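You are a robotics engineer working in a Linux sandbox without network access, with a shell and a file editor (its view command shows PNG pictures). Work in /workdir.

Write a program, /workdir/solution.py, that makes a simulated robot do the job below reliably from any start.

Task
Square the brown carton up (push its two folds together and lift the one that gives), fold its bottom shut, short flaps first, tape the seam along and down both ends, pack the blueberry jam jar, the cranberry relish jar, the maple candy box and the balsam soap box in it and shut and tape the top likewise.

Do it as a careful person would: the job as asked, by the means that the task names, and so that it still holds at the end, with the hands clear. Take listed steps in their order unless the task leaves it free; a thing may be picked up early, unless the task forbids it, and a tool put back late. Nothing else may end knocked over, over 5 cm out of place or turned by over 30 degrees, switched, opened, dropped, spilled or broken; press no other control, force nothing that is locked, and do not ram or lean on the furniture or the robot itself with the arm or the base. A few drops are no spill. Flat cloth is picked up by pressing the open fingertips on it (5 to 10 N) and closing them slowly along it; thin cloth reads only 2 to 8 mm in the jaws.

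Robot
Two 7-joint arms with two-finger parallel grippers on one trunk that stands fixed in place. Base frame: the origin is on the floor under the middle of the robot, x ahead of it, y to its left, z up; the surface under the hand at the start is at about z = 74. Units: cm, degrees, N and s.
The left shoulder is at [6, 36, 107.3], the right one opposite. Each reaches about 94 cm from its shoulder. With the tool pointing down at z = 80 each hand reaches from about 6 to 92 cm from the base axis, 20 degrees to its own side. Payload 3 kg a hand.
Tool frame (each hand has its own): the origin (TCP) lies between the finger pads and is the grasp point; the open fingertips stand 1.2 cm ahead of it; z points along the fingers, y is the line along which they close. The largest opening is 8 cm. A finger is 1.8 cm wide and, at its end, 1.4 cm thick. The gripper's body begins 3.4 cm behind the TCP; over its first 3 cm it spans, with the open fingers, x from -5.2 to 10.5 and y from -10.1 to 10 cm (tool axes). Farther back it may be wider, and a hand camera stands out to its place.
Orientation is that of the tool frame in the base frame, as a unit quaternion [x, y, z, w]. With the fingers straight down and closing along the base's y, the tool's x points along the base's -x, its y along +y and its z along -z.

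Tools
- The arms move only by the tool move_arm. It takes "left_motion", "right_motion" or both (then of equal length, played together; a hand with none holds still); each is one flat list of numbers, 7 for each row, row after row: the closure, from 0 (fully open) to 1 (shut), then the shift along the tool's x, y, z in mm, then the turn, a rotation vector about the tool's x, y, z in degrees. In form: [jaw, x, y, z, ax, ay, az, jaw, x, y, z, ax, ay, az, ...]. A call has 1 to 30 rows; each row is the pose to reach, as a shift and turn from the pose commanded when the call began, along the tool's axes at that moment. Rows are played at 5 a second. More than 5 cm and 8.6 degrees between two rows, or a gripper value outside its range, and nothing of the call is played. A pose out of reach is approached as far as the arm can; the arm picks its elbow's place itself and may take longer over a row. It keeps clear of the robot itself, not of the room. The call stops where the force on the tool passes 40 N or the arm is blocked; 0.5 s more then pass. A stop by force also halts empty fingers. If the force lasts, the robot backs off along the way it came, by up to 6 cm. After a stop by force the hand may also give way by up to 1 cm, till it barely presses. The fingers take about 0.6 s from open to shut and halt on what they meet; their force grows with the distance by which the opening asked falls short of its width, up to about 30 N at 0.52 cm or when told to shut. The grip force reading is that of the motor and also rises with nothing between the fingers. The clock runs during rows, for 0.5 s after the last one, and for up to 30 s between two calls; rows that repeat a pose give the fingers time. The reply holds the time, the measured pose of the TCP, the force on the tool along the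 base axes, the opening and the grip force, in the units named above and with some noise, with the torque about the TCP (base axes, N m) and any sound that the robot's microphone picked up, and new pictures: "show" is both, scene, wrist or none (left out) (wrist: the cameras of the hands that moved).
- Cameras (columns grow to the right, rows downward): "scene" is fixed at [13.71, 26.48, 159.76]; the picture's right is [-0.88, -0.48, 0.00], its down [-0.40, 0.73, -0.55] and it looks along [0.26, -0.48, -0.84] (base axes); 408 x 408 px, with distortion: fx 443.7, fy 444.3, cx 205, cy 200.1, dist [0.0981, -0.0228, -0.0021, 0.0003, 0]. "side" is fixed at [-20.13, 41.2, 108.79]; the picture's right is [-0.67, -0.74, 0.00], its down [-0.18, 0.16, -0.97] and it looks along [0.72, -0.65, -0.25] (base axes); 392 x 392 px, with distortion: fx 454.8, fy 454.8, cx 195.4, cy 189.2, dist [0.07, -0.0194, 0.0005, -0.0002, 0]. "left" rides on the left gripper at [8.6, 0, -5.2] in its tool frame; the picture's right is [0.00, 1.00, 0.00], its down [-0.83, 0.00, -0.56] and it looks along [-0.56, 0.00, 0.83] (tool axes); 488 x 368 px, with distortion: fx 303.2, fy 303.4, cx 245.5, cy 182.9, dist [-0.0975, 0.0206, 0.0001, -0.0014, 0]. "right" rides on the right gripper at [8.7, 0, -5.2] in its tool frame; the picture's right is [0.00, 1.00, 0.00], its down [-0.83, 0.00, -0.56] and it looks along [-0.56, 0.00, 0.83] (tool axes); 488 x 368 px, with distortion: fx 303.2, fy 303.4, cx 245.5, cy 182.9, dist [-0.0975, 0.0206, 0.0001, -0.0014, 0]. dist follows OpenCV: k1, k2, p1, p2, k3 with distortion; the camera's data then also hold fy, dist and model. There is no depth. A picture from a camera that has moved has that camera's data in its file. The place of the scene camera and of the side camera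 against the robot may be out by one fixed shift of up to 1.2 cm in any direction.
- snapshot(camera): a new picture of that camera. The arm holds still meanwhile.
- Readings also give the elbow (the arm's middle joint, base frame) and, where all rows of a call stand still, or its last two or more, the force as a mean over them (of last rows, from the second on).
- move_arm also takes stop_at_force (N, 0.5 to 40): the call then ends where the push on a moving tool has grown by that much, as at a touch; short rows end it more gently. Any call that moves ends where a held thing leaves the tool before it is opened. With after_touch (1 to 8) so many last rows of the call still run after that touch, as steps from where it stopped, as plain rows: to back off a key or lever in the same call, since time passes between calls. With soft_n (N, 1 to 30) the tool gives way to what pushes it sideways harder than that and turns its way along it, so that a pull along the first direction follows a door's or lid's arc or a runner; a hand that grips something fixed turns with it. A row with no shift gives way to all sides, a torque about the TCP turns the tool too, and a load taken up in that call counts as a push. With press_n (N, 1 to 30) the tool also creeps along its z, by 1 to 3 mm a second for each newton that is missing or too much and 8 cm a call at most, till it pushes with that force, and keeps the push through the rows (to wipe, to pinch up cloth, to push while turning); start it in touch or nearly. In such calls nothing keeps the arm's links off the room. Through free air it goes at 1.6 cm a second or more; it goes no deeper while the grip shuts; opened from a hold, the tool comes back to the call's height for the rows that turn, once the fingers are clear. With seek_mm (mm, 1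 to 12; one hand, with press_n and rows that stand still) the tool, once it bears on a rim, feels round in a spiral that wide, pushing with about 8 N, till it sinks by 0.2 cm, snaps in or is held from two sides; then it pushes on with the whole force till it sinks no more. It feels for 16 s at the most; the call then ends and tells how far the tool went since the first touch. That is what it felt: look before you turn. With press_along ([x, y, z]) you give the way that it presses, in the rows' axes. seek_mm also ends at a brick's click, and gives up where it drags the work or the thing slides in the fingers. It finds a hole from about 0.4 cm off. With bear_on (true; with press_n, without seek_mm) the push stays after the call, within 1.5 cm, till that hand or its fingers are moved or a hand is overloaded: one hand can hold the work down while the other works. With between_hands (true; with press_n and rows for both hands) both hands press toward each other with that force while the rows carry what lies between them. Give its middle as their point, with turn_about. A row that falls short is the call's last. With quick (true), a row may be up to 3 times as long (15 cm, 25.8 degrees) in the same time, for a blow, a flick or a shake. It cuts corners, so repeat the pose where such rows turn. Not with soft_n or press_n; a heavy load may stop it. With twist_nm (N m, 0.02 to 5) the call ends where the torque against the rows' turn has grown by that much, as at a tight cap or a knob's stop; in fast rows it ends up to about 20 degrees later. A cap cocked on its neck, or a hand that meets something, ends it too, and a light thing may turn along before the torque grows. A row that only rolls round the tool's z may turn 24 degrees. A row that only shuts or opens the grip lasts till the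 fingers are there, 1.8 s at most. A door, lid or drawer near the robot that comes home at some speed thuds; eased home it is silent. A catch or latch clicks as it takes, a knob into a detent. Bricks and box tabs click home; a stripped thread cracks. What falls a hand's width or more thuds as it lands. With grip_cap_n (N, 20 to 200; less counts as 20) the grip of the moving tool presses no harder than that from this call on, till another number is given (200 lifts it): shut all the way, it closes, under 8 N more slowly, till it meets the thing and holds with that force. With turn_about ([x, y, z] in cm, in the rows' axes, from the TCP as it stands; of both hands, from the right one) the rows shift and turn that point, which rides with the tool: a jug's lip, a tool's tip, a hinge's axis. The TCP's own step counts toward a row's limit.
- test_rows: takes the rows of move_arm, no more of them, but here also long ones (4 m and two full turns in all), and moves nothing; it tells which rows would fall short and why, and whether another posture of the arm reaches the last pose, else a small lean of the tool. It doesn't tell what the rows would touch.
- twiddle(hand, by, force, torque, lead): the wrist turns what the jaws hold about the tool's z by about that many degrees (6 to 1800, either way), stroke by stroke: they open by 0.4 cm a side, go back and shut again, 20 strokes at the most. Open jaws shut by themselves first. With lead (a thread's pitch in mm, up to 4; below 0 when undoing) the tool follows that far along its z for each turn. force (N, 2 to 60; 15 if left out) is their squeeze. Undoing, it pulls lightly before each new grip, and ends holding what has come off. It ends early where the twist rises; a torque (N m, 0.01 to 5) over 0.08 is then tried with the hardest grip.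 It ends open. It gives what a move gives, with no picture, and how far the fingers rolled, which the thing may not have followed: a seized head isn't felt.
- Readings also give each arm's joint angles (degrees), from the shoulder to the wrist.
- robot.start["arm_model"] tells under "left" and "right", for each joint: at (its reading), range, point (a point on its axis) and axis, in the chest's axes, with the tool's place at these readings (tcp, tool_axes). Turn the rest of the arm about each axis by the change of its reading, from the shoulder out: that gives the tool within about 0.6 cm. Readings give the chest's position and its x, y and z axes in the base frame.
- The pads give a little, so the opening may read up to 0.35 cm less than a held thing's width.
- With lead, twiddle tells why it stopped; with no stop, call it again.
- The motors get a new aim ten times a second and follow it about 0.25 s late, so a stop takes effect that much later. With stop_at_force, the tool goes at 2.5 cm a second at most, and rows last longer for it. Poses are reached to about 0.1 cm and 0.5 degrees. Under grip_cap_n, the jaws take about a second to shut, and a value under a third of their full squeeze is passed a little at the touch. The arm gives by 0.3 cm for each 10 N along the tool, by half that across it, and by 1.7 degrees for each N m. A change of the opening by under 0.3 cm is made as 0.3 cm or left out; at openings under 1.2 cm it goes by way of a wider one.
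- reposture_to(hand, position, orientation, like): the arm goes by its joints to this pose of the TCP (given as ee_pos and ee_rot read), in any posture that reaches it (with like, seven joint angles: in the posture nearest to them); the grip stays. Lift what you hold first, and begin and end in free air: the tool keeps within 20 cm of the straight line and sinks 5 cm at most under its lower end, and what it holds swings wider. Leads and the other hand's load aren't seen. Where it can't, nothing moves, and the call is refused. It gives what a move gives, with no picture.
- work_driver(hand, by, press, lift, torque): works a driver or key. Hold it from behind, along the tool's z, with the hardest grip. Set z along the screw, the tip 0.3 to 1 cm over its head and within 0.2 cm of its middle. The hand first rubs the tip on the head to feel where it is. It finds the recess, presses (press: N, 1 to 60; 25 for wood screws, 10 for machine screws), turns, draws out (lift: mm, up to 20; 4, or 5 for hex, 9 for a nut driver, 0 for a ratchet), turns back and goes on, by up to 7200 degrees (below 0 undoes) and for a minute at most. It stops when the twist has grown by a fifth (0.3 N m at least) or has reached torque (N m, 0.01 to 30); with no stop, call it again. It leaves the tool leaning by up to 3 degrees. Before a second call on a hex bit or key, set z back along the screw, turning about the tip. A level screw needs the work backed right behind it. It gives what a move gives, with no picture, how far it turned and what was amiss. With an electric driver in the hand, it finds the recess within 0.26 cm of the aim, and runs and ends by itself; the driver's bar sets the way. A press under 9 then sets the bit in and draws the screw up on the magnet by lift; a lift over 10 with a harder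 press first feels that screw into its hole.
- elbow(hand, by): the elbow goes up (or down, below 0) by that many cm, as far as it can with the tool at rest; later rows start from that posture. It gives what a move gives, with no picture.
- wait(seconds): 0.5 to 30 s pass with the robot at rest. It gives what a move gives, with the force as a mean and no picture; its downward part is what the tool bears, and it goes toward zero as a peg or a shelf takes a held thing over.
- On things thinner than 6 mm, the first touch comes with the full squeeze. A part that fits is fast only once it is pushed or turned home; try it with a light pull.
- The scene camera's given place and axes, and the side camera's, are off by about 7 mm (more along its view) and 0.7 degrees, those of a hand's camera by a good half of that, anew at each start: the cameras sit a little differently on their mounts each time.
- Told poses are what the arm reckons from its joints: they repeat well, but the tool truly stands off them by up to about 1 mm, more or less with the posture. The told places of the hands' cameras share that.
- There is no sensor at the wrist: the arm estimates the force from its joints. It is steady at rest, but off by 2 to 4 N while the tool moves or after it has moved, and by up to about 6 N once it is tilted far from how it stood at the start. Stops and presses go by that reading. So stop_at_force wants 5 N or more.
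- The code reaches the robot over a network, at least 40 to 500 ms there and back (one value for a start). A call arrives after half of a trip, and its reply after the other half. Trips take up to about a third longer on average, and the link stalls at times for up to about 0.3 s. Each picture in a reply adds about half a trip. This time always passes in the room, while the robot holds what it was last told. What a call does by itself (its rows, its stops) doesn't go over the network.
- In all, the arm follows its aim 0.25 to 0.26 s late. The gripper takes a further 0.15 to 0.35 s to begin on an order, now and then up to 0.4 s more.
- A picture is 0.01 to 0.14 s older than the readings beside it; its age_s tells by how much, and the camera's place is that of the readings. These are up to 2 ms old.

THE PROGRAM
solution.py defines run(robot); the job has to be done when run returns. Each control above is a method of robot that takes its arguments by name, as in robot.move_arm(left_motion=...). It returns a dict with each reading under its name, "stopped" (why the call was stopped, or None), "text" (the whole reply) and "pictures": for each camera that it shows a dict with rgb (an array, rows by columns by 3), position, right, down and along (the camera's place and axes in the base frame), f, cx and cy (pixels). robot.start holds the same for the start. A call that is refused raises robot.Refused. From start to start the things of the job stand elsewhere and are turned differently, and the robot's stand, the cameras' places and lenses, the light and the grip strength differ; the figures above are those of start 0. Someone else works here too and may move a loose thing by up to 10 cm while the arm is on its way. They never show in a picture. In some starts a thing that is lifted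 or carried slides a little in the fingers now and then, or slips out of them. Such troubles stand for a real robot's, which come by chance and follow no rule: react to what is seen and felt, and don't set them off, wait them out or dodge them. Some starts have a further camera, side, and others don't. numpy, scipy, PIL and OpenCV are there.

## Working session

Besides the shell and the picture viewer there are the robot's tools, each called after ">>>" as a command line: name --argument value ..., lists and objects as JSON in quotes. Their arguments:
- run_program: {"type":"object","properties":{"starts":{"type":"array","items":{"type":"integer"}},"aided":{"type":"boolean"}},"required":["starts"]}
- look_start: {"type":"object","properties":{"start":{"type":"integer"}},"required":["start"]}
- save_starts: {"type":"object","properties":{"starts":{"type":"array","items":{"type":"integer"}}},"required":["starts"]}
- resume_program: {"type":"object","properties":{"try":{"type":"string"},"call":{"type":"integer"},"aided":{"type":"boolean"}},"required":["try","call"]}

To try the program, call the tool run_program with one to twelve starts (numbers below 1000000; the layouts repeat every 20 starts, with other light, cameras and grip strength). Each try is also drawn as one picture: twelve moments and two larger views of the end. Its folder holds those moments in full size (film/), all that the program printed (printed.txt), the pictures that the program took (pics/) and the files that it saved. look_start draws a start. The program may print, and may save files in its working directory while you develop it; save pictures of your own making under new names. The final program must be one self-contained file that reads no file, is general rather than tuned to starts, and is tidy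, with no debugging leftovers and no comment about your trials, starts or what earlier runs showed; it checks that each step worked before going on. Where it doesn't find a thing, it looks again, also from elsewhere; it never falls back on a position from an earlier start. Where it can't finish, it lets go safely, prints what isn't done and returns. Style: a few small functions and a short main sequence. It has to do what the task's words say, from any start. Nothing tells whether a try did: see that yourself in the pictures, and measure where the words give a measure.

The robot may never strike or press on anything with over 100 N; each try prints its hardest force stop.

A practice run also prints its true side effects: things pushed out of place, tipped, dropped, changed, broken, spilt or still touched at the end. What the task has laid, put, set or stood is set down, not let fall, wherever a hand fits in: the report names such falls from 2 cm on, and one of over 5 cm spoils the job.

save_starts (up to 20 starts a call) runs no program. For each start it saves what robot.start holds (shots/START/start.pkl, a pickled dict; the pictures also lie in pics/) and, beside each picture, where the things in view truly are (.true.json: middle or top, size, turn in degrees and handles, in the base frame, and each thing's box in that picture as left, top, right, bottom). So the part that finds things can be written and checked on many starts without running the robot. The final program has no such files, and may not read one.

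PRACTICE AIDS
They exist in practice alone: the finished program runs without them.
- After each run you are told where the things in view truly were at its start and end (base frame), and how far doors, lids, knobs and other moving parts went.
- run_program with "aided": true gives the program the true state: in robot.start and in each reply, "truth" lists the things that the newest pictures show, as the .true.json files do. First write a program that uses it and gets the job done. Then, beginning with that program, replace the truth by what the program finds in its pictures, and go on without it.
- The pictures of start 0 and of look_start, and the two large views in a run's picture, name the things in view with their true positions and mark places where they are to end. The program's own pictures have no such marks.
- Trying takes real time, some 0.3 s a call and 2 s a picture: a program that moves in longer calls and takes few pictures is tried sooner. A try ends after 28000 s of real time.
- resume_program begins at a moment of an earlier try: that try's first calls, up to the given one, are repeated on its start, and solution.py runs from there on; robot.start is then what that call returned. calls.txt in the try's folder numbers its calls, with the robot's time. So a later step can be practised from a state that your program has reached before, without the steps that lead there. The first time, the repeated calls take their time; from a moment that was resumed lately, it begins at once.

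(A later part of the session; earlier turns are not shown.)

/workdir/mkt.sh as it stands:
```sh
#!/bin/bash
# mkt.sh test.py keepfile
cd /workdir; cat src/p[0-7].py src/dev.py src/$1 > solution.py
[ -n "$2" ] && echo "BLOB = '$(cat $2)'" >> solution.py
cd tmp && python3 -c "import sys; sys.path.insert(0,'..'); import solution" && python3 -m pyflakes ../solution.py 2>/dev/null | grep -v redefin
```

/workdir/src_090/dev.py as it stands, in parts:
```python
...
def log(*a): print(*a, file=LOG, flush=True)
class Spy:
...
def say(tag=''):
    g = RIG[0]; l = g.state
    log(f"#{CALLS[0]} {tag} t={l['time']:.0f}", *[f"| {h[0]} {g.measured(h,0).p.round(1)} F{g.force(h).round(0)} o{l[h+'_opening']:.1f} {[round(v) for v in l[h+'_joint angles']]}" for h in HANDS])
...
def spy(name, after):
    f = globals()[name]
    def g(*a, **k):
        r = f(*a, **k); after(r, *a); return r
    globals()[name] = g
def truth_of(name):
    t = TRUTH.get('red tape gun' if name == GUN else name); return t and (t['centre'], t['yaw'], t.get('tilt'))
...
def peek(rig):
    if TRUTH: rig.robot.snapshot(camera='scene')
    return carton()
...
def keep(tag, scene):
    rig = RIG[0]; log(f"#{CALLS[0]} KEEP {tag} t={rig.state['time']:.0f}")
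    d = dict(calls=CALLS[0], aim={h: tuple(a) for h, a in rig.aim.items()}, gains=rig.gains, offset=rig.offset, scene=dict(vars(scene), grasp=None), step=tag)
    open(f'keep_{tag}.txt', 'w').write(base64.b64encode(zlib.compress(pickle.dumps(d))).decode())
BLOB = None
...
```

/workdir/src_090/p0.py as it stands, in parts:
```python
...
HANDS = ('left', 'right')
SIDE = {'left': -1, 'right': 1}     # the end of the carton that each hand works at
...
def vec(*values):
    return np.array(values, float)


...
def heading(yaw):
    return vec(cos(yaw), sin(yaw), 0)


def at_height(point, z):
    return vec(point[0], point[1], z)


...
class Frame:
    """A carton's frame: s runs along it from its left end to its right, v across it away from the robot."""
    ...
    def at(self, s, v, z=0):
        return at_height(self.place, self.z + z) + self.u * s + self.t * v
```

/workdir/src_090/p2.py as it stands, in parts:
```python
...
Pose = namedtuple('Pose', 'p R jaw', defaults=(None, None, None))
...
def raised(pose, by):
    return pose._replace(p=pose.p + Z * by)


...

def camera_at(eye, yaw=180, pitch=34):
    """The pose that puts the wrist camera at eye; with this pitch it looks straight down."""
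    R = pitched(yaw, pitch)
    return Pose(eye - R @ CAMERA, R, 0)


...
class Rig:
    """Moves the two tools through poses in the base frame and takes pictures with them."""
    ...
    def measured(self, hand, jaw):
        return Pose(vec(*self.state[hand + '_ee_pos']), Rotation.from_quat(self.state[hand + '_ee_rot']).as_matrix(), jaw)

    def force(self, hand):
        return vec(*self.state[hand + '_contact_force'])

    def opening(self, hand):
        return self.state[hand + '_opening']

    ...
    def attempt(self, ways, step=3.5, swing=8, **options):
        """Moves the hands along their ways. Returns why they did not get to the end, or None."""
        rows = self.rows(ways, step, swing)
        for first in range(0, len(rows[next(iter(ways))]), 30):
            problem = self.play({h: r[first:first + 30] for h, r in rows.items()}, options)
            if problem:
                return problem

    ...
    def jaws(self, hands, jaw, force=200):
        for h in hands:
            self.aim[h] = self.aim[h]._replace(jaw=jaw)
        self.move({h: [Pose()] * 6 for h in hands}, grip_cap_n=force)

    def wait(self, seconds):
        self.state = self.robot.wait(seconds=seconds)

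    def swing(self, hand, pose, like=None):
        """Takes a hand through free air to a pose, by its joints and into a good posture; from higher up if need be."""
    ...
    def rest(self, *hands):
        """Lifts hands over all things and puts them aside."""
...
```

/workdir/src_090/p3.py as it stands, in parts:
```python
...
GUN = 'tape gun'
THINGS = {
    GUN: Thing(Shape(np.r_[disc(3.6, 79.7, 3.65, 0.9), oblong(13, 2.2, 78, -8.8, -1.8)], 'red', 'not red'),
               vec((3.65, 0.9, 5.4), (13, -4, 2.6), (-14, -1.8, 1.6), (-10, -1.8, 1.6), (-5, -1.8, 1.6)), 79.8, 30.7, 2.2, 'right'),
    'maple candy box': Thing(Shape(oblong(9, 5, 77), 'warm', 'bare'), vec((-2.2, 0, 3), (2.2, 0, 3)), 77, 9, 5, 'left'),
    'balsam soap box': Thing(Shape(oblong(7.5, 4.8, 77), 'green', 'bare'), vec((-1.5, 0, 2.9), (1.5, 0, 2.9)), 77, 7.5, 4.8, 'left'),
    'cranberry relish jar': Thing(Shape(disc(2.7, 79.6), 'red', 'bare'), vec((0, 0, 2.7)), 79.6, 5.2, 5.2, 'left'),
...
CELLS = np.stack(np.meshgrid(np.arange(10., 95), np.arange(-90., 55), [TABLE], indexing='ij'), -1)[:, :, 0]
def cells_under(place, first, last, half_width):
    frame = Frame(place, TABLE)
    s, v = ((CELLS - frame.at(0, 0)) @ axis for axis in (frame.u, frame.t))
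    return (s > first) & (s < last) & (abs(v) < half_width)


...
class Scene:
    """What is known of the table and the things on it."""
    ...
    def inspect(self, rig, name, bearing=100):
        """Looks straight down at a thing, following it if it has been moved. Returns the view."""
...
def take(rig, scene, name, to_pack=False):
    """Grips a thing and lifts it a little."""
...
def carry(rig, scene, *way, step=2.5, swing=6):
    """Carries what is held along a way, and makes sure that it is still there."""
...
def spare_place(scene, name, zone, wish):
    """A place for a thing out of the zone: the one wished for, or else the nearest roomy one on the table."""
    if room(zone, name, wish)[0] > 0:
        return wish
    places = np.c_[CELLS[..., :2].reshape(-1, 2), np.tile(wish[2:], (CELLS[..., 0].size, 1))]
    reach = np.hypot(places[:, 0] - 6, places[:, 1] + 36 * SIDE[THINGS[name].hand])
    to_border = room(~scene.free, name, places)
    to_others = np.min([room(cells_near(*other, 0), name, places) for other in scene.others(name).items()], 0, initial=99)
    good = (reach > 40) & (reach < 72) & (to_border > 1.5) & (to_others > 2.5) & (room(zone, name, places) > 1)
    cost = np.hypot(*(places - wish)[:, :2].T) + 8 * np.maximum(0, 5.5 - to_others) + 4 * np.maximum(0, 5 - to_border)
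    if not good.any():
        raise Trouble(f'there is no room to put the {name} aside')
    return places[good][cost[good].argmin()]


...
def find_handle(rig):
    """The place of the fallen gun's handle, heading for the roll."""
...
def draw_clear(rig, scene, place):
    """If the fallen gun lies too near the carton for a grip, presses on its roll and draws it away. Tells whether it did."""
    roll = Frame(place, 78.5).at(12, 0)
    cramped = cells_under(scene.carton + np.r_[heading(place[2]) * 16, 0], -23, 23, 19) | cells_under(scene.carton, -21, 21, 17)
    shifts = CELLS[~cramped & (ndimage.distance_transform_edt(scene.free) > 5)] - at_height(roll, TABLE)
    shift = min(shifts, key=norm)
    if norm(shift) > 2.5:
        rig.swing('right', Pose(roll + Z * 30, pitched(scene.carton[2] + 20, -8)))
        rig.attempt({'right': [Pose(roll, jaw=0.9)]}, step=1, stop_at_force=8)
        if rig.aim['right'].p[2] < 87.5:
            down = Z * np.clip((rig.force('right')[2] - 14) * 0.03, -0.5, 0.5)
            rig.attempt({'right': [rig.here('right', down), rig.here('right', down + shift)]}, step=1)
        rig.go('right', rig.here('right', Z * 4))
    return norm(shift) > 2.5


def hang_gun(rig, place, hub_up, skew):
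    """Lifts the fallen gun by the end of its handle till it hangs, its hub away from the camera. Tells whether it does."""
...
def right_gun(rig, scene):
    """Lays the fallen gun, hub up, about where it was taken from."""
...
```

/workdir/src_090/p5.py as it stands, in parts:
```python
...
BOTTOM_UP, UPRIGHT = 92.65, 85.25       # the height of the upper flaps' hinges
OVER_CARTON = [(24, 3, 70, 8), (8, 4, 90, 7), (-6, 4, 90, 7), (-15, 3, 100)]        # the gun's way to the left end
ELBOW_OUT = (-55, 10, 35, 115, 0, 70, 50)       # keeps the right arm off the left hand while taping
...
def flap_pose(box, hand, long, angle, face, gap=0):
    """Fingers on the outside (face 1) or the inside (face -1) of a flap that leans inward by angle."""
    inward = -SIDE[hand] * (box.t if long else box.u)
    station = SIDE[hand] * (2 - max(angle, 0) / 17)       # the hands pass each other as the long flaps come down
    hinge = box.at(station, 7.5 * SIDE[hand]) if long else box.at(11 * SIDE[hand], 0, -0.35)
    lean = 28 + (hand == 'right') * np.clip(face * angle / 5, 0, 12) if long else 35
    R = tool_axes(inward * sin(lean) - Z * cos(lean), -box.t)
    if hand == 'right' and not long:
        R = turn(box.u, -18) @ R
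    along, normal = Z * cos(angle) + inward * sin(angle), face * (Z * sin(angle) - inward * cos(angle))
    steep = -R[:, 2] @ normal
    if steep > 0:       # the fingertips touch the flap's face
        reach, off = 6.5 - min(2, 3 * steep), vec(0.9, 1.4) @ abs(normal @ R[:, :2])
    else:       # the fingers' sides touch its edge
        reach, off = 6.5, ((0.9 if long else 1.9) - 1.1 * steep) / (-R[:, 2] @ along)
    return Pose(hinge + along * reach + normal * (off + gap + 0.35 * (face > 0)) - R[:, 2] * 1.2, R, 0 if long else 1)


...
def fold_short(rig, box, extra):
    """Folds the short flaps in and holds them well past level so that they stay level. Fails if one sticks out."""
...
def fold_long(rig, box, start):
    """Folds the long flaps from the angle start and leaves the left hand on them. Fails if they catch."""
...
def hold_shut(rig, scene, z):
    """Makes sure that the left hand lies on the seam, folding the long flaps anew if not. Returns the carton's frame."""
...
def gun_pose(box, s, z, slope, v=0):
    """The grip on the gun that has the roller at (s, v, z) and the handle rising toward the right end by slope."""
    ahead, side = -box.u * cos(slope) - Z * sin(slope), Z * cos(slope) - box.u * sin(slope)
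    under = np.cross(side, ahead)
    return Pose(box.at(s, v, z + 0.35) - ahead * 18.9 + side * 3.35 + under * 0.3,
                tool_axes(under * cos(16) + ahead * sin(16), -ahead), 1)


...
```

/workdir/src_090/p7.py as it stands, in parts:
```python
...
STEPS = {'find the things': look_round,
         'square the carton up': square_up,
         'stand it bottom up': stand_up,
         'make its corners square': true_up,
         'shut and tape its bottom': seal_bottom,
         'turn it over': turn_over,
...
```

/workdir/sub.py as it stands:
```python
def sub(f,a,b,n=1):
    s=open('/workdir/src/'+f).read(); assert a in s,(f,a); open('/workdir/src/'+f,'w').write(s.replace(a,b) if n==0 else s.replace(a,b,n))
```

```bash
cd /workdir; python3 - <<'E'
from sub import sub
sub('p2.py','''def camera_at(eye''','''def reach(hand, points):
    """The level distances from the hand's shoulder to points."""
    return np.hypot(points[..., 0] - 6, points[..., 1] + 36 * SIDE[hand])


def camera_at(eye''')
sub('p3.py','''    reach = np.hypot(places[:, 0] - 6, places[:, 1] + 36 * SIDE[THINGS[name].hand])
''','''    within_reach = abs(reach(THINGS[name].hand, places) - 56) < 16
''')
sub('p3.py','good = (reach > 40) & (reach < 72) & (to_border','good = within_reach & (to_border')
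sub('p3.py','''    """If the fallen gun lies too near the carton for a grip, presses on its roll and draws it away. Tells whether it did."""
    roll = Frame(place, 78.5).at(12, 0)
    cramped = cells_under(scene.carton + np.r_[heading(place[2]) * 16, 0], -23, 23, 19) | cells_under(scene.carton, -21, 21, 17)
''','''    """If the fallen gun lies too near the carton or the robot, presses on its roll and draws it away. Tells whether it did."""
    roll, from_grip = Frame(place, 78.5).at(12, 0), heading(place[2]) * 16
    cramped = cells_under(scene.carton + np.r_[from_grip, 0], -23, 23, 19) | cells_under(scene.carton, -21, 21, 17)
    cramped |= reach('right', CELLS - from_grip) < 35
''')
sub('p5.py','''        reach, off = 6.5 - min(2, 3 * steep), vec''','''        length, off = 6.5 - min(2, 3 * steep), vec''')
sub('p5.py','''        reach, off = 6.5, (''','''        length, off = 6.5, (''')
sub('p5.py','hinge + along * reach +','hinge + along * length +')
E
grep -n "reach" src/p[0-7].py
cat > src/tr2.py <<'E'

def restore(robot):
    rig, scene = Rig(Spy(robot)), Scene(); RIG.append(rig); SC.append(scene)
    d = pickle.loads(zlib.decompress(base64.b64decode(BLOB))); CALLS[0] = d['calls']
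    rig.aim = {h: Pose(*a) for h, a in d['aim'].items()}; rig.gains = d['gains']; rig.offset = d['offset']; scene.__dict__.update(d['scene'])
    return rig, scene
E
cat >> src/dev.py <<'E'
spy('find_handle', lambda r, rig: log(f'#{CALLS[0]} handle', r, round(float(LAST[0]), 2), truth_of(GUN)))
spy('lay_from_hanging', lambda r, rig, *a: log(f'#{CALLS[0]} laid', rig.opening('right'), rig.force('right')))
spy('draw_clear', lambda r, rig, *a: log(f'#{CALLS[0]} drawn', r))
E
cat src/tr2.py > src/t19.py; cat >> src/t19.py <<'E'
def run(robot):
    rig, scene = restore(robot); CALLS[0] = 162
    rig.aim = {h: rig.measured(h, 0.3 * (h == 'right')) for h in HANDS}; rig.gains = {}; rig.offset = {h: np.zeros(3) for h in HANDS}
    scene.carton = vec(42.6, -24.8, -107, 0); scene.gun_home = scene.places[GUN]
    try:
        try: hang_gun(rig, find_handle(rig), False, 0)
        except Trouble as why: print('hang:', why)
        rig.rest('right')
        right_gun(rig, scene); scene.inspect(rig, GUN); print('righted', scene.places[GUN], scene.gun_home)
    except Trouble:
        print(traceback.format_exc()[-300:]); say('END')
E
./mkt.sh t19.py runs/087_start323/keep_3.txt
```

```text
src/p2.py:20:def reach(hand, points):
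src/p2.py:82:            short = [line for line in lines if line.startswith(h + ' hand out of reach')]
src/p3.py:147:    """Where both arms reach the standing carton well, clear of the table's edge and of each other."""
src/p3.py:271:    within_reach = abs(reach(THINGS[name].hand, places) - 56) < 16
src/p3.py:274:    good = within_reach & (to_border > 1.5) & (to_others > 2.5) & (room(zone, name, places) > 1)
src/p3.py:334:    cramped |= reach('right', CELLS - from_grip) < 35
src/p5.py:75:    """Fingers that reach in from the end under a short flap, and stay behind it as it comes up to angle."""
src/p6.py:20:    """Rolls the carton onto its taped bottom between the two hands, and sets it where the left hand reaches into it."""
```

>>> resume_program --try "090_start403" --call 162

```text
start 403: the program ran to its end; ended at 491 s after 43 calls; force stops 0; side effects: none; picture: runs/091_start403/film.png
truly, at the start (base frame, cm): brown carton middle [37.0, -19.2, 74.2], turned -93.0 degrees; blueberry jam jar middle [50.2, -1.8, 76.8], turned -100.0 degrees; brown carton inside top [32.0, -19.0, 81.8], turned -93.0 degrees; cranberry relish jar middle [47.2, 15.4, 76.8], turned -37.0 degrees; maple candy box middle [37.0, 0.2, 75.5], turned 63.0 degrees; balsam soap box middle [34.6, 12.6, 75.5], turned -128.0 degrees; carton leaflet middle [74.0, -33.3, 87.3], turned -82.0 degrees; brown carton back top flap middle [45.6, -34.7, 75.1], turned to 0.0 degrees (shut 90.0, open 0.0); brown carton right top flap middle [45.0, -38.2, 74.4], turned to -0.0 degrees (shut 90.0, open 0.0); brown carton front top flap middle [46.3, -19.7, 74.2], turned to 0.0 degrees (shut 90.0, open 0.0); brown carton left top flap middle [46.1, -16.2, 74.8], turned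 to 0.0 degrees (shut 90.0, open 0.0); brown carton back wall middle [36.2, -34.2, 75.1], turned to 178.0 degrees (shut 90.0, open 0.0); brown carton right wall middle [36.0, -37.7, 74.4], turned to 2.0 degrees (shut 90.0, open 0.0); brown carton left wall middle [37.1, -15.7, 74.8], turned to 2.0 degrees (shut 90.0, open 0.0); red tape gun middle [42.7, -59.9, 76.9], turned 25.0 degrees; brown carton back bottom flap middle [26.8, -33.7, 75.1], turned to 0.0 degrees (shut 90.0, open 0.0)
truly, at the end (base frame, cm): brown carton middle [35.3, -22.5, 87.1], turned -107.0 degrees; blueberry jam jar middle [58.0, 18.1, 76.8], turned -100.0 degrees; brown carton inside top [42.6, -24.8, 92.1], turned -107.0 degrees; cranberry relish jar middle [47.2, 15.4, 76.8], turned -37.0 degrees; maple candy box middle [61.0, 6.0, 75.5], turned 62.0 degrees; balsam soap box middle [34.6, 12.6, 75.5], turned -128.0 degrees; red tape gun middle [43.3, -59.6, 76.9], turned 25.0 degrees; brown carton right wall middle [39.3, -35.3, 87.1], turned to 90.9 degrees (shut 90.0, open 0.0); brown carton right bottom flap middle [40.4, -31.6, 92.2], turned to 91.1 degrees (shut 90.0, open 0.0); brown carton right top flap middle [39.3, -35.3, 78.2], turned to -0.1 degrees (shut 90.0, open 0.0); brown carton back bottom flap middle [47.1, -25.9, 95.0], turned to 53.4 degrees (shut 90.0, open 0.0); brown carton back wall middle [50.0, -26.8, 87.1], turned to 89.1 degrees (shut 90.0, open 0.0); brown carton front bottom flap middle [38.2, -23.4, 95.0], turned to 53.3 degrees (shut 90.0, open 0.0); brown carton back top flap middle [50.0, -26.8, 77.8], turned to 1.1 degrees (shut 90.0, open 0.0); brown carton left wall middle [46.0, -14.0, 87.1], turned to 90.9 degrees (shut 90.0, open 0.0); brown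 carton left bottom flap middle [44.9, -17.6, 91.9], turned to 97.1 degrees (shut 90.0, open 0.0)
truly, parts that move: brown carton back top flap turns from 90 (shut) to 0 (open) degrees: 0 at the start, -0.1 to 1.5 on the way, 1.1 at the end; brown carton right top flap turns from 90 (shut) to 0 (open) degrees: -0 at the start, -0.1 to -0 on the way, -0.1 at the end; brown carton front top flap turns from 90 (shut) to 0 (open) degrees: 0 at the start, -0.3 to 1.1 on the way, -0 at the end; brown carton left top flap turns from 90 (shut) to 0 (open) degrees: 0 at the start, 0 to 0 on the way, 0 at the end; brown carton back wall turns from 90 (shut) to 0 (open) degrees: 178 at the start, 45 to 178 on the way, 89.1 at the end; brown carton right wall turns from 90 (shut) to 0 (open) degrees: 2 at the start, 2 to 135 on the way, 90.9 at the end; brown carton left wall turns from 90 (shut) to 0 (open) degrees: 2 at the start, 2 to 135 on the way, 90.9 at the end; brown carton back bottom flap turns from 90 (shut) to 0 (open) degrees: 0 at the start, 0 to 90.5 on the way, 53.4 at the end
hang: right hand out of reach, approached as far as the arm can: row 3 (row 3: the arm would meet the robot's body; short by 0.4 cm and 0.0 degrees)
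righted [ 43.34 -59.64  24.81   0.  ] [ 42.62 -59.84  24.35   0.  ]
```

```bash
cd /workdir
cat > src/t20.py <<'E'

def run(robot):
    rig, scene = Rig(Spy(robot)), Scene(); RIG.append(rig); SC.append(scene)
    rnd = np.random.default_rng(int(abs(sum(robot.start['left_ee_pos']) * 100)))
    try:
        for step in list(STEPS.values())[:4]: step(rig, scene)
        box = Frame(scene.carton, BOTTOM_UP); rig.rest(*HANDS); fold_short(rig, box, 0); fold_long(rig, box, 0)
        for i, k in enumerate(rnd.permutation([0.1, 0.3, 0.5, 0.7, 0.9]) + rnd.uniform(0, 0.2, 5)):
            box = hold_shut(rig, scene, BOTTOM_UP)
            rig.swing('right', camera_at(at_height(scene.places[GUN], 112), 90), ELBOW_OUT)
            try:
                take(rig, scene, GUN); carry(rig, scene, raised(scene.grasp, 10))
                n = len(rig.rows({'right': [gun_pose(box, *OVER_CARTON[0])]}, 2.5, 6)['right'])
                rows = rig.rows({'right': [gun_pose(box, *p) for p in OVER_CARTON]}, 2.5, 6)['right'][:int(k * n) + 1]
                rig.attempt({'right': rows + [Pose(jaw=0.64)] * 7}, step=4, swing=8); rig.aim['right'] = rig.aim['right']._replace(jaw=0.64)
                scene.held = None; rig.wait(1); rig.jaws(['right'], 0.4); rig.rest('right')
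            except Slip: k = -1
            rig.rest(*HANDS); peek(rig); keep(10 + i, scene)
            print(f'drop {k:.2f} #{CALLS[0]}', truth_of(GUN), end=' -> '); log('DROP', k)
            right_gun(rig, scene); scene.inspect(rig, GUN); print('ok', CALLS[0]); rig.rest('right')
    except Trouble as why:
        print('STOP', str(why)[:100]); log(traceback.format_exc()[-300:]); say('END')
E
./mkt.sh t20.py
```

```text
(no output)
```

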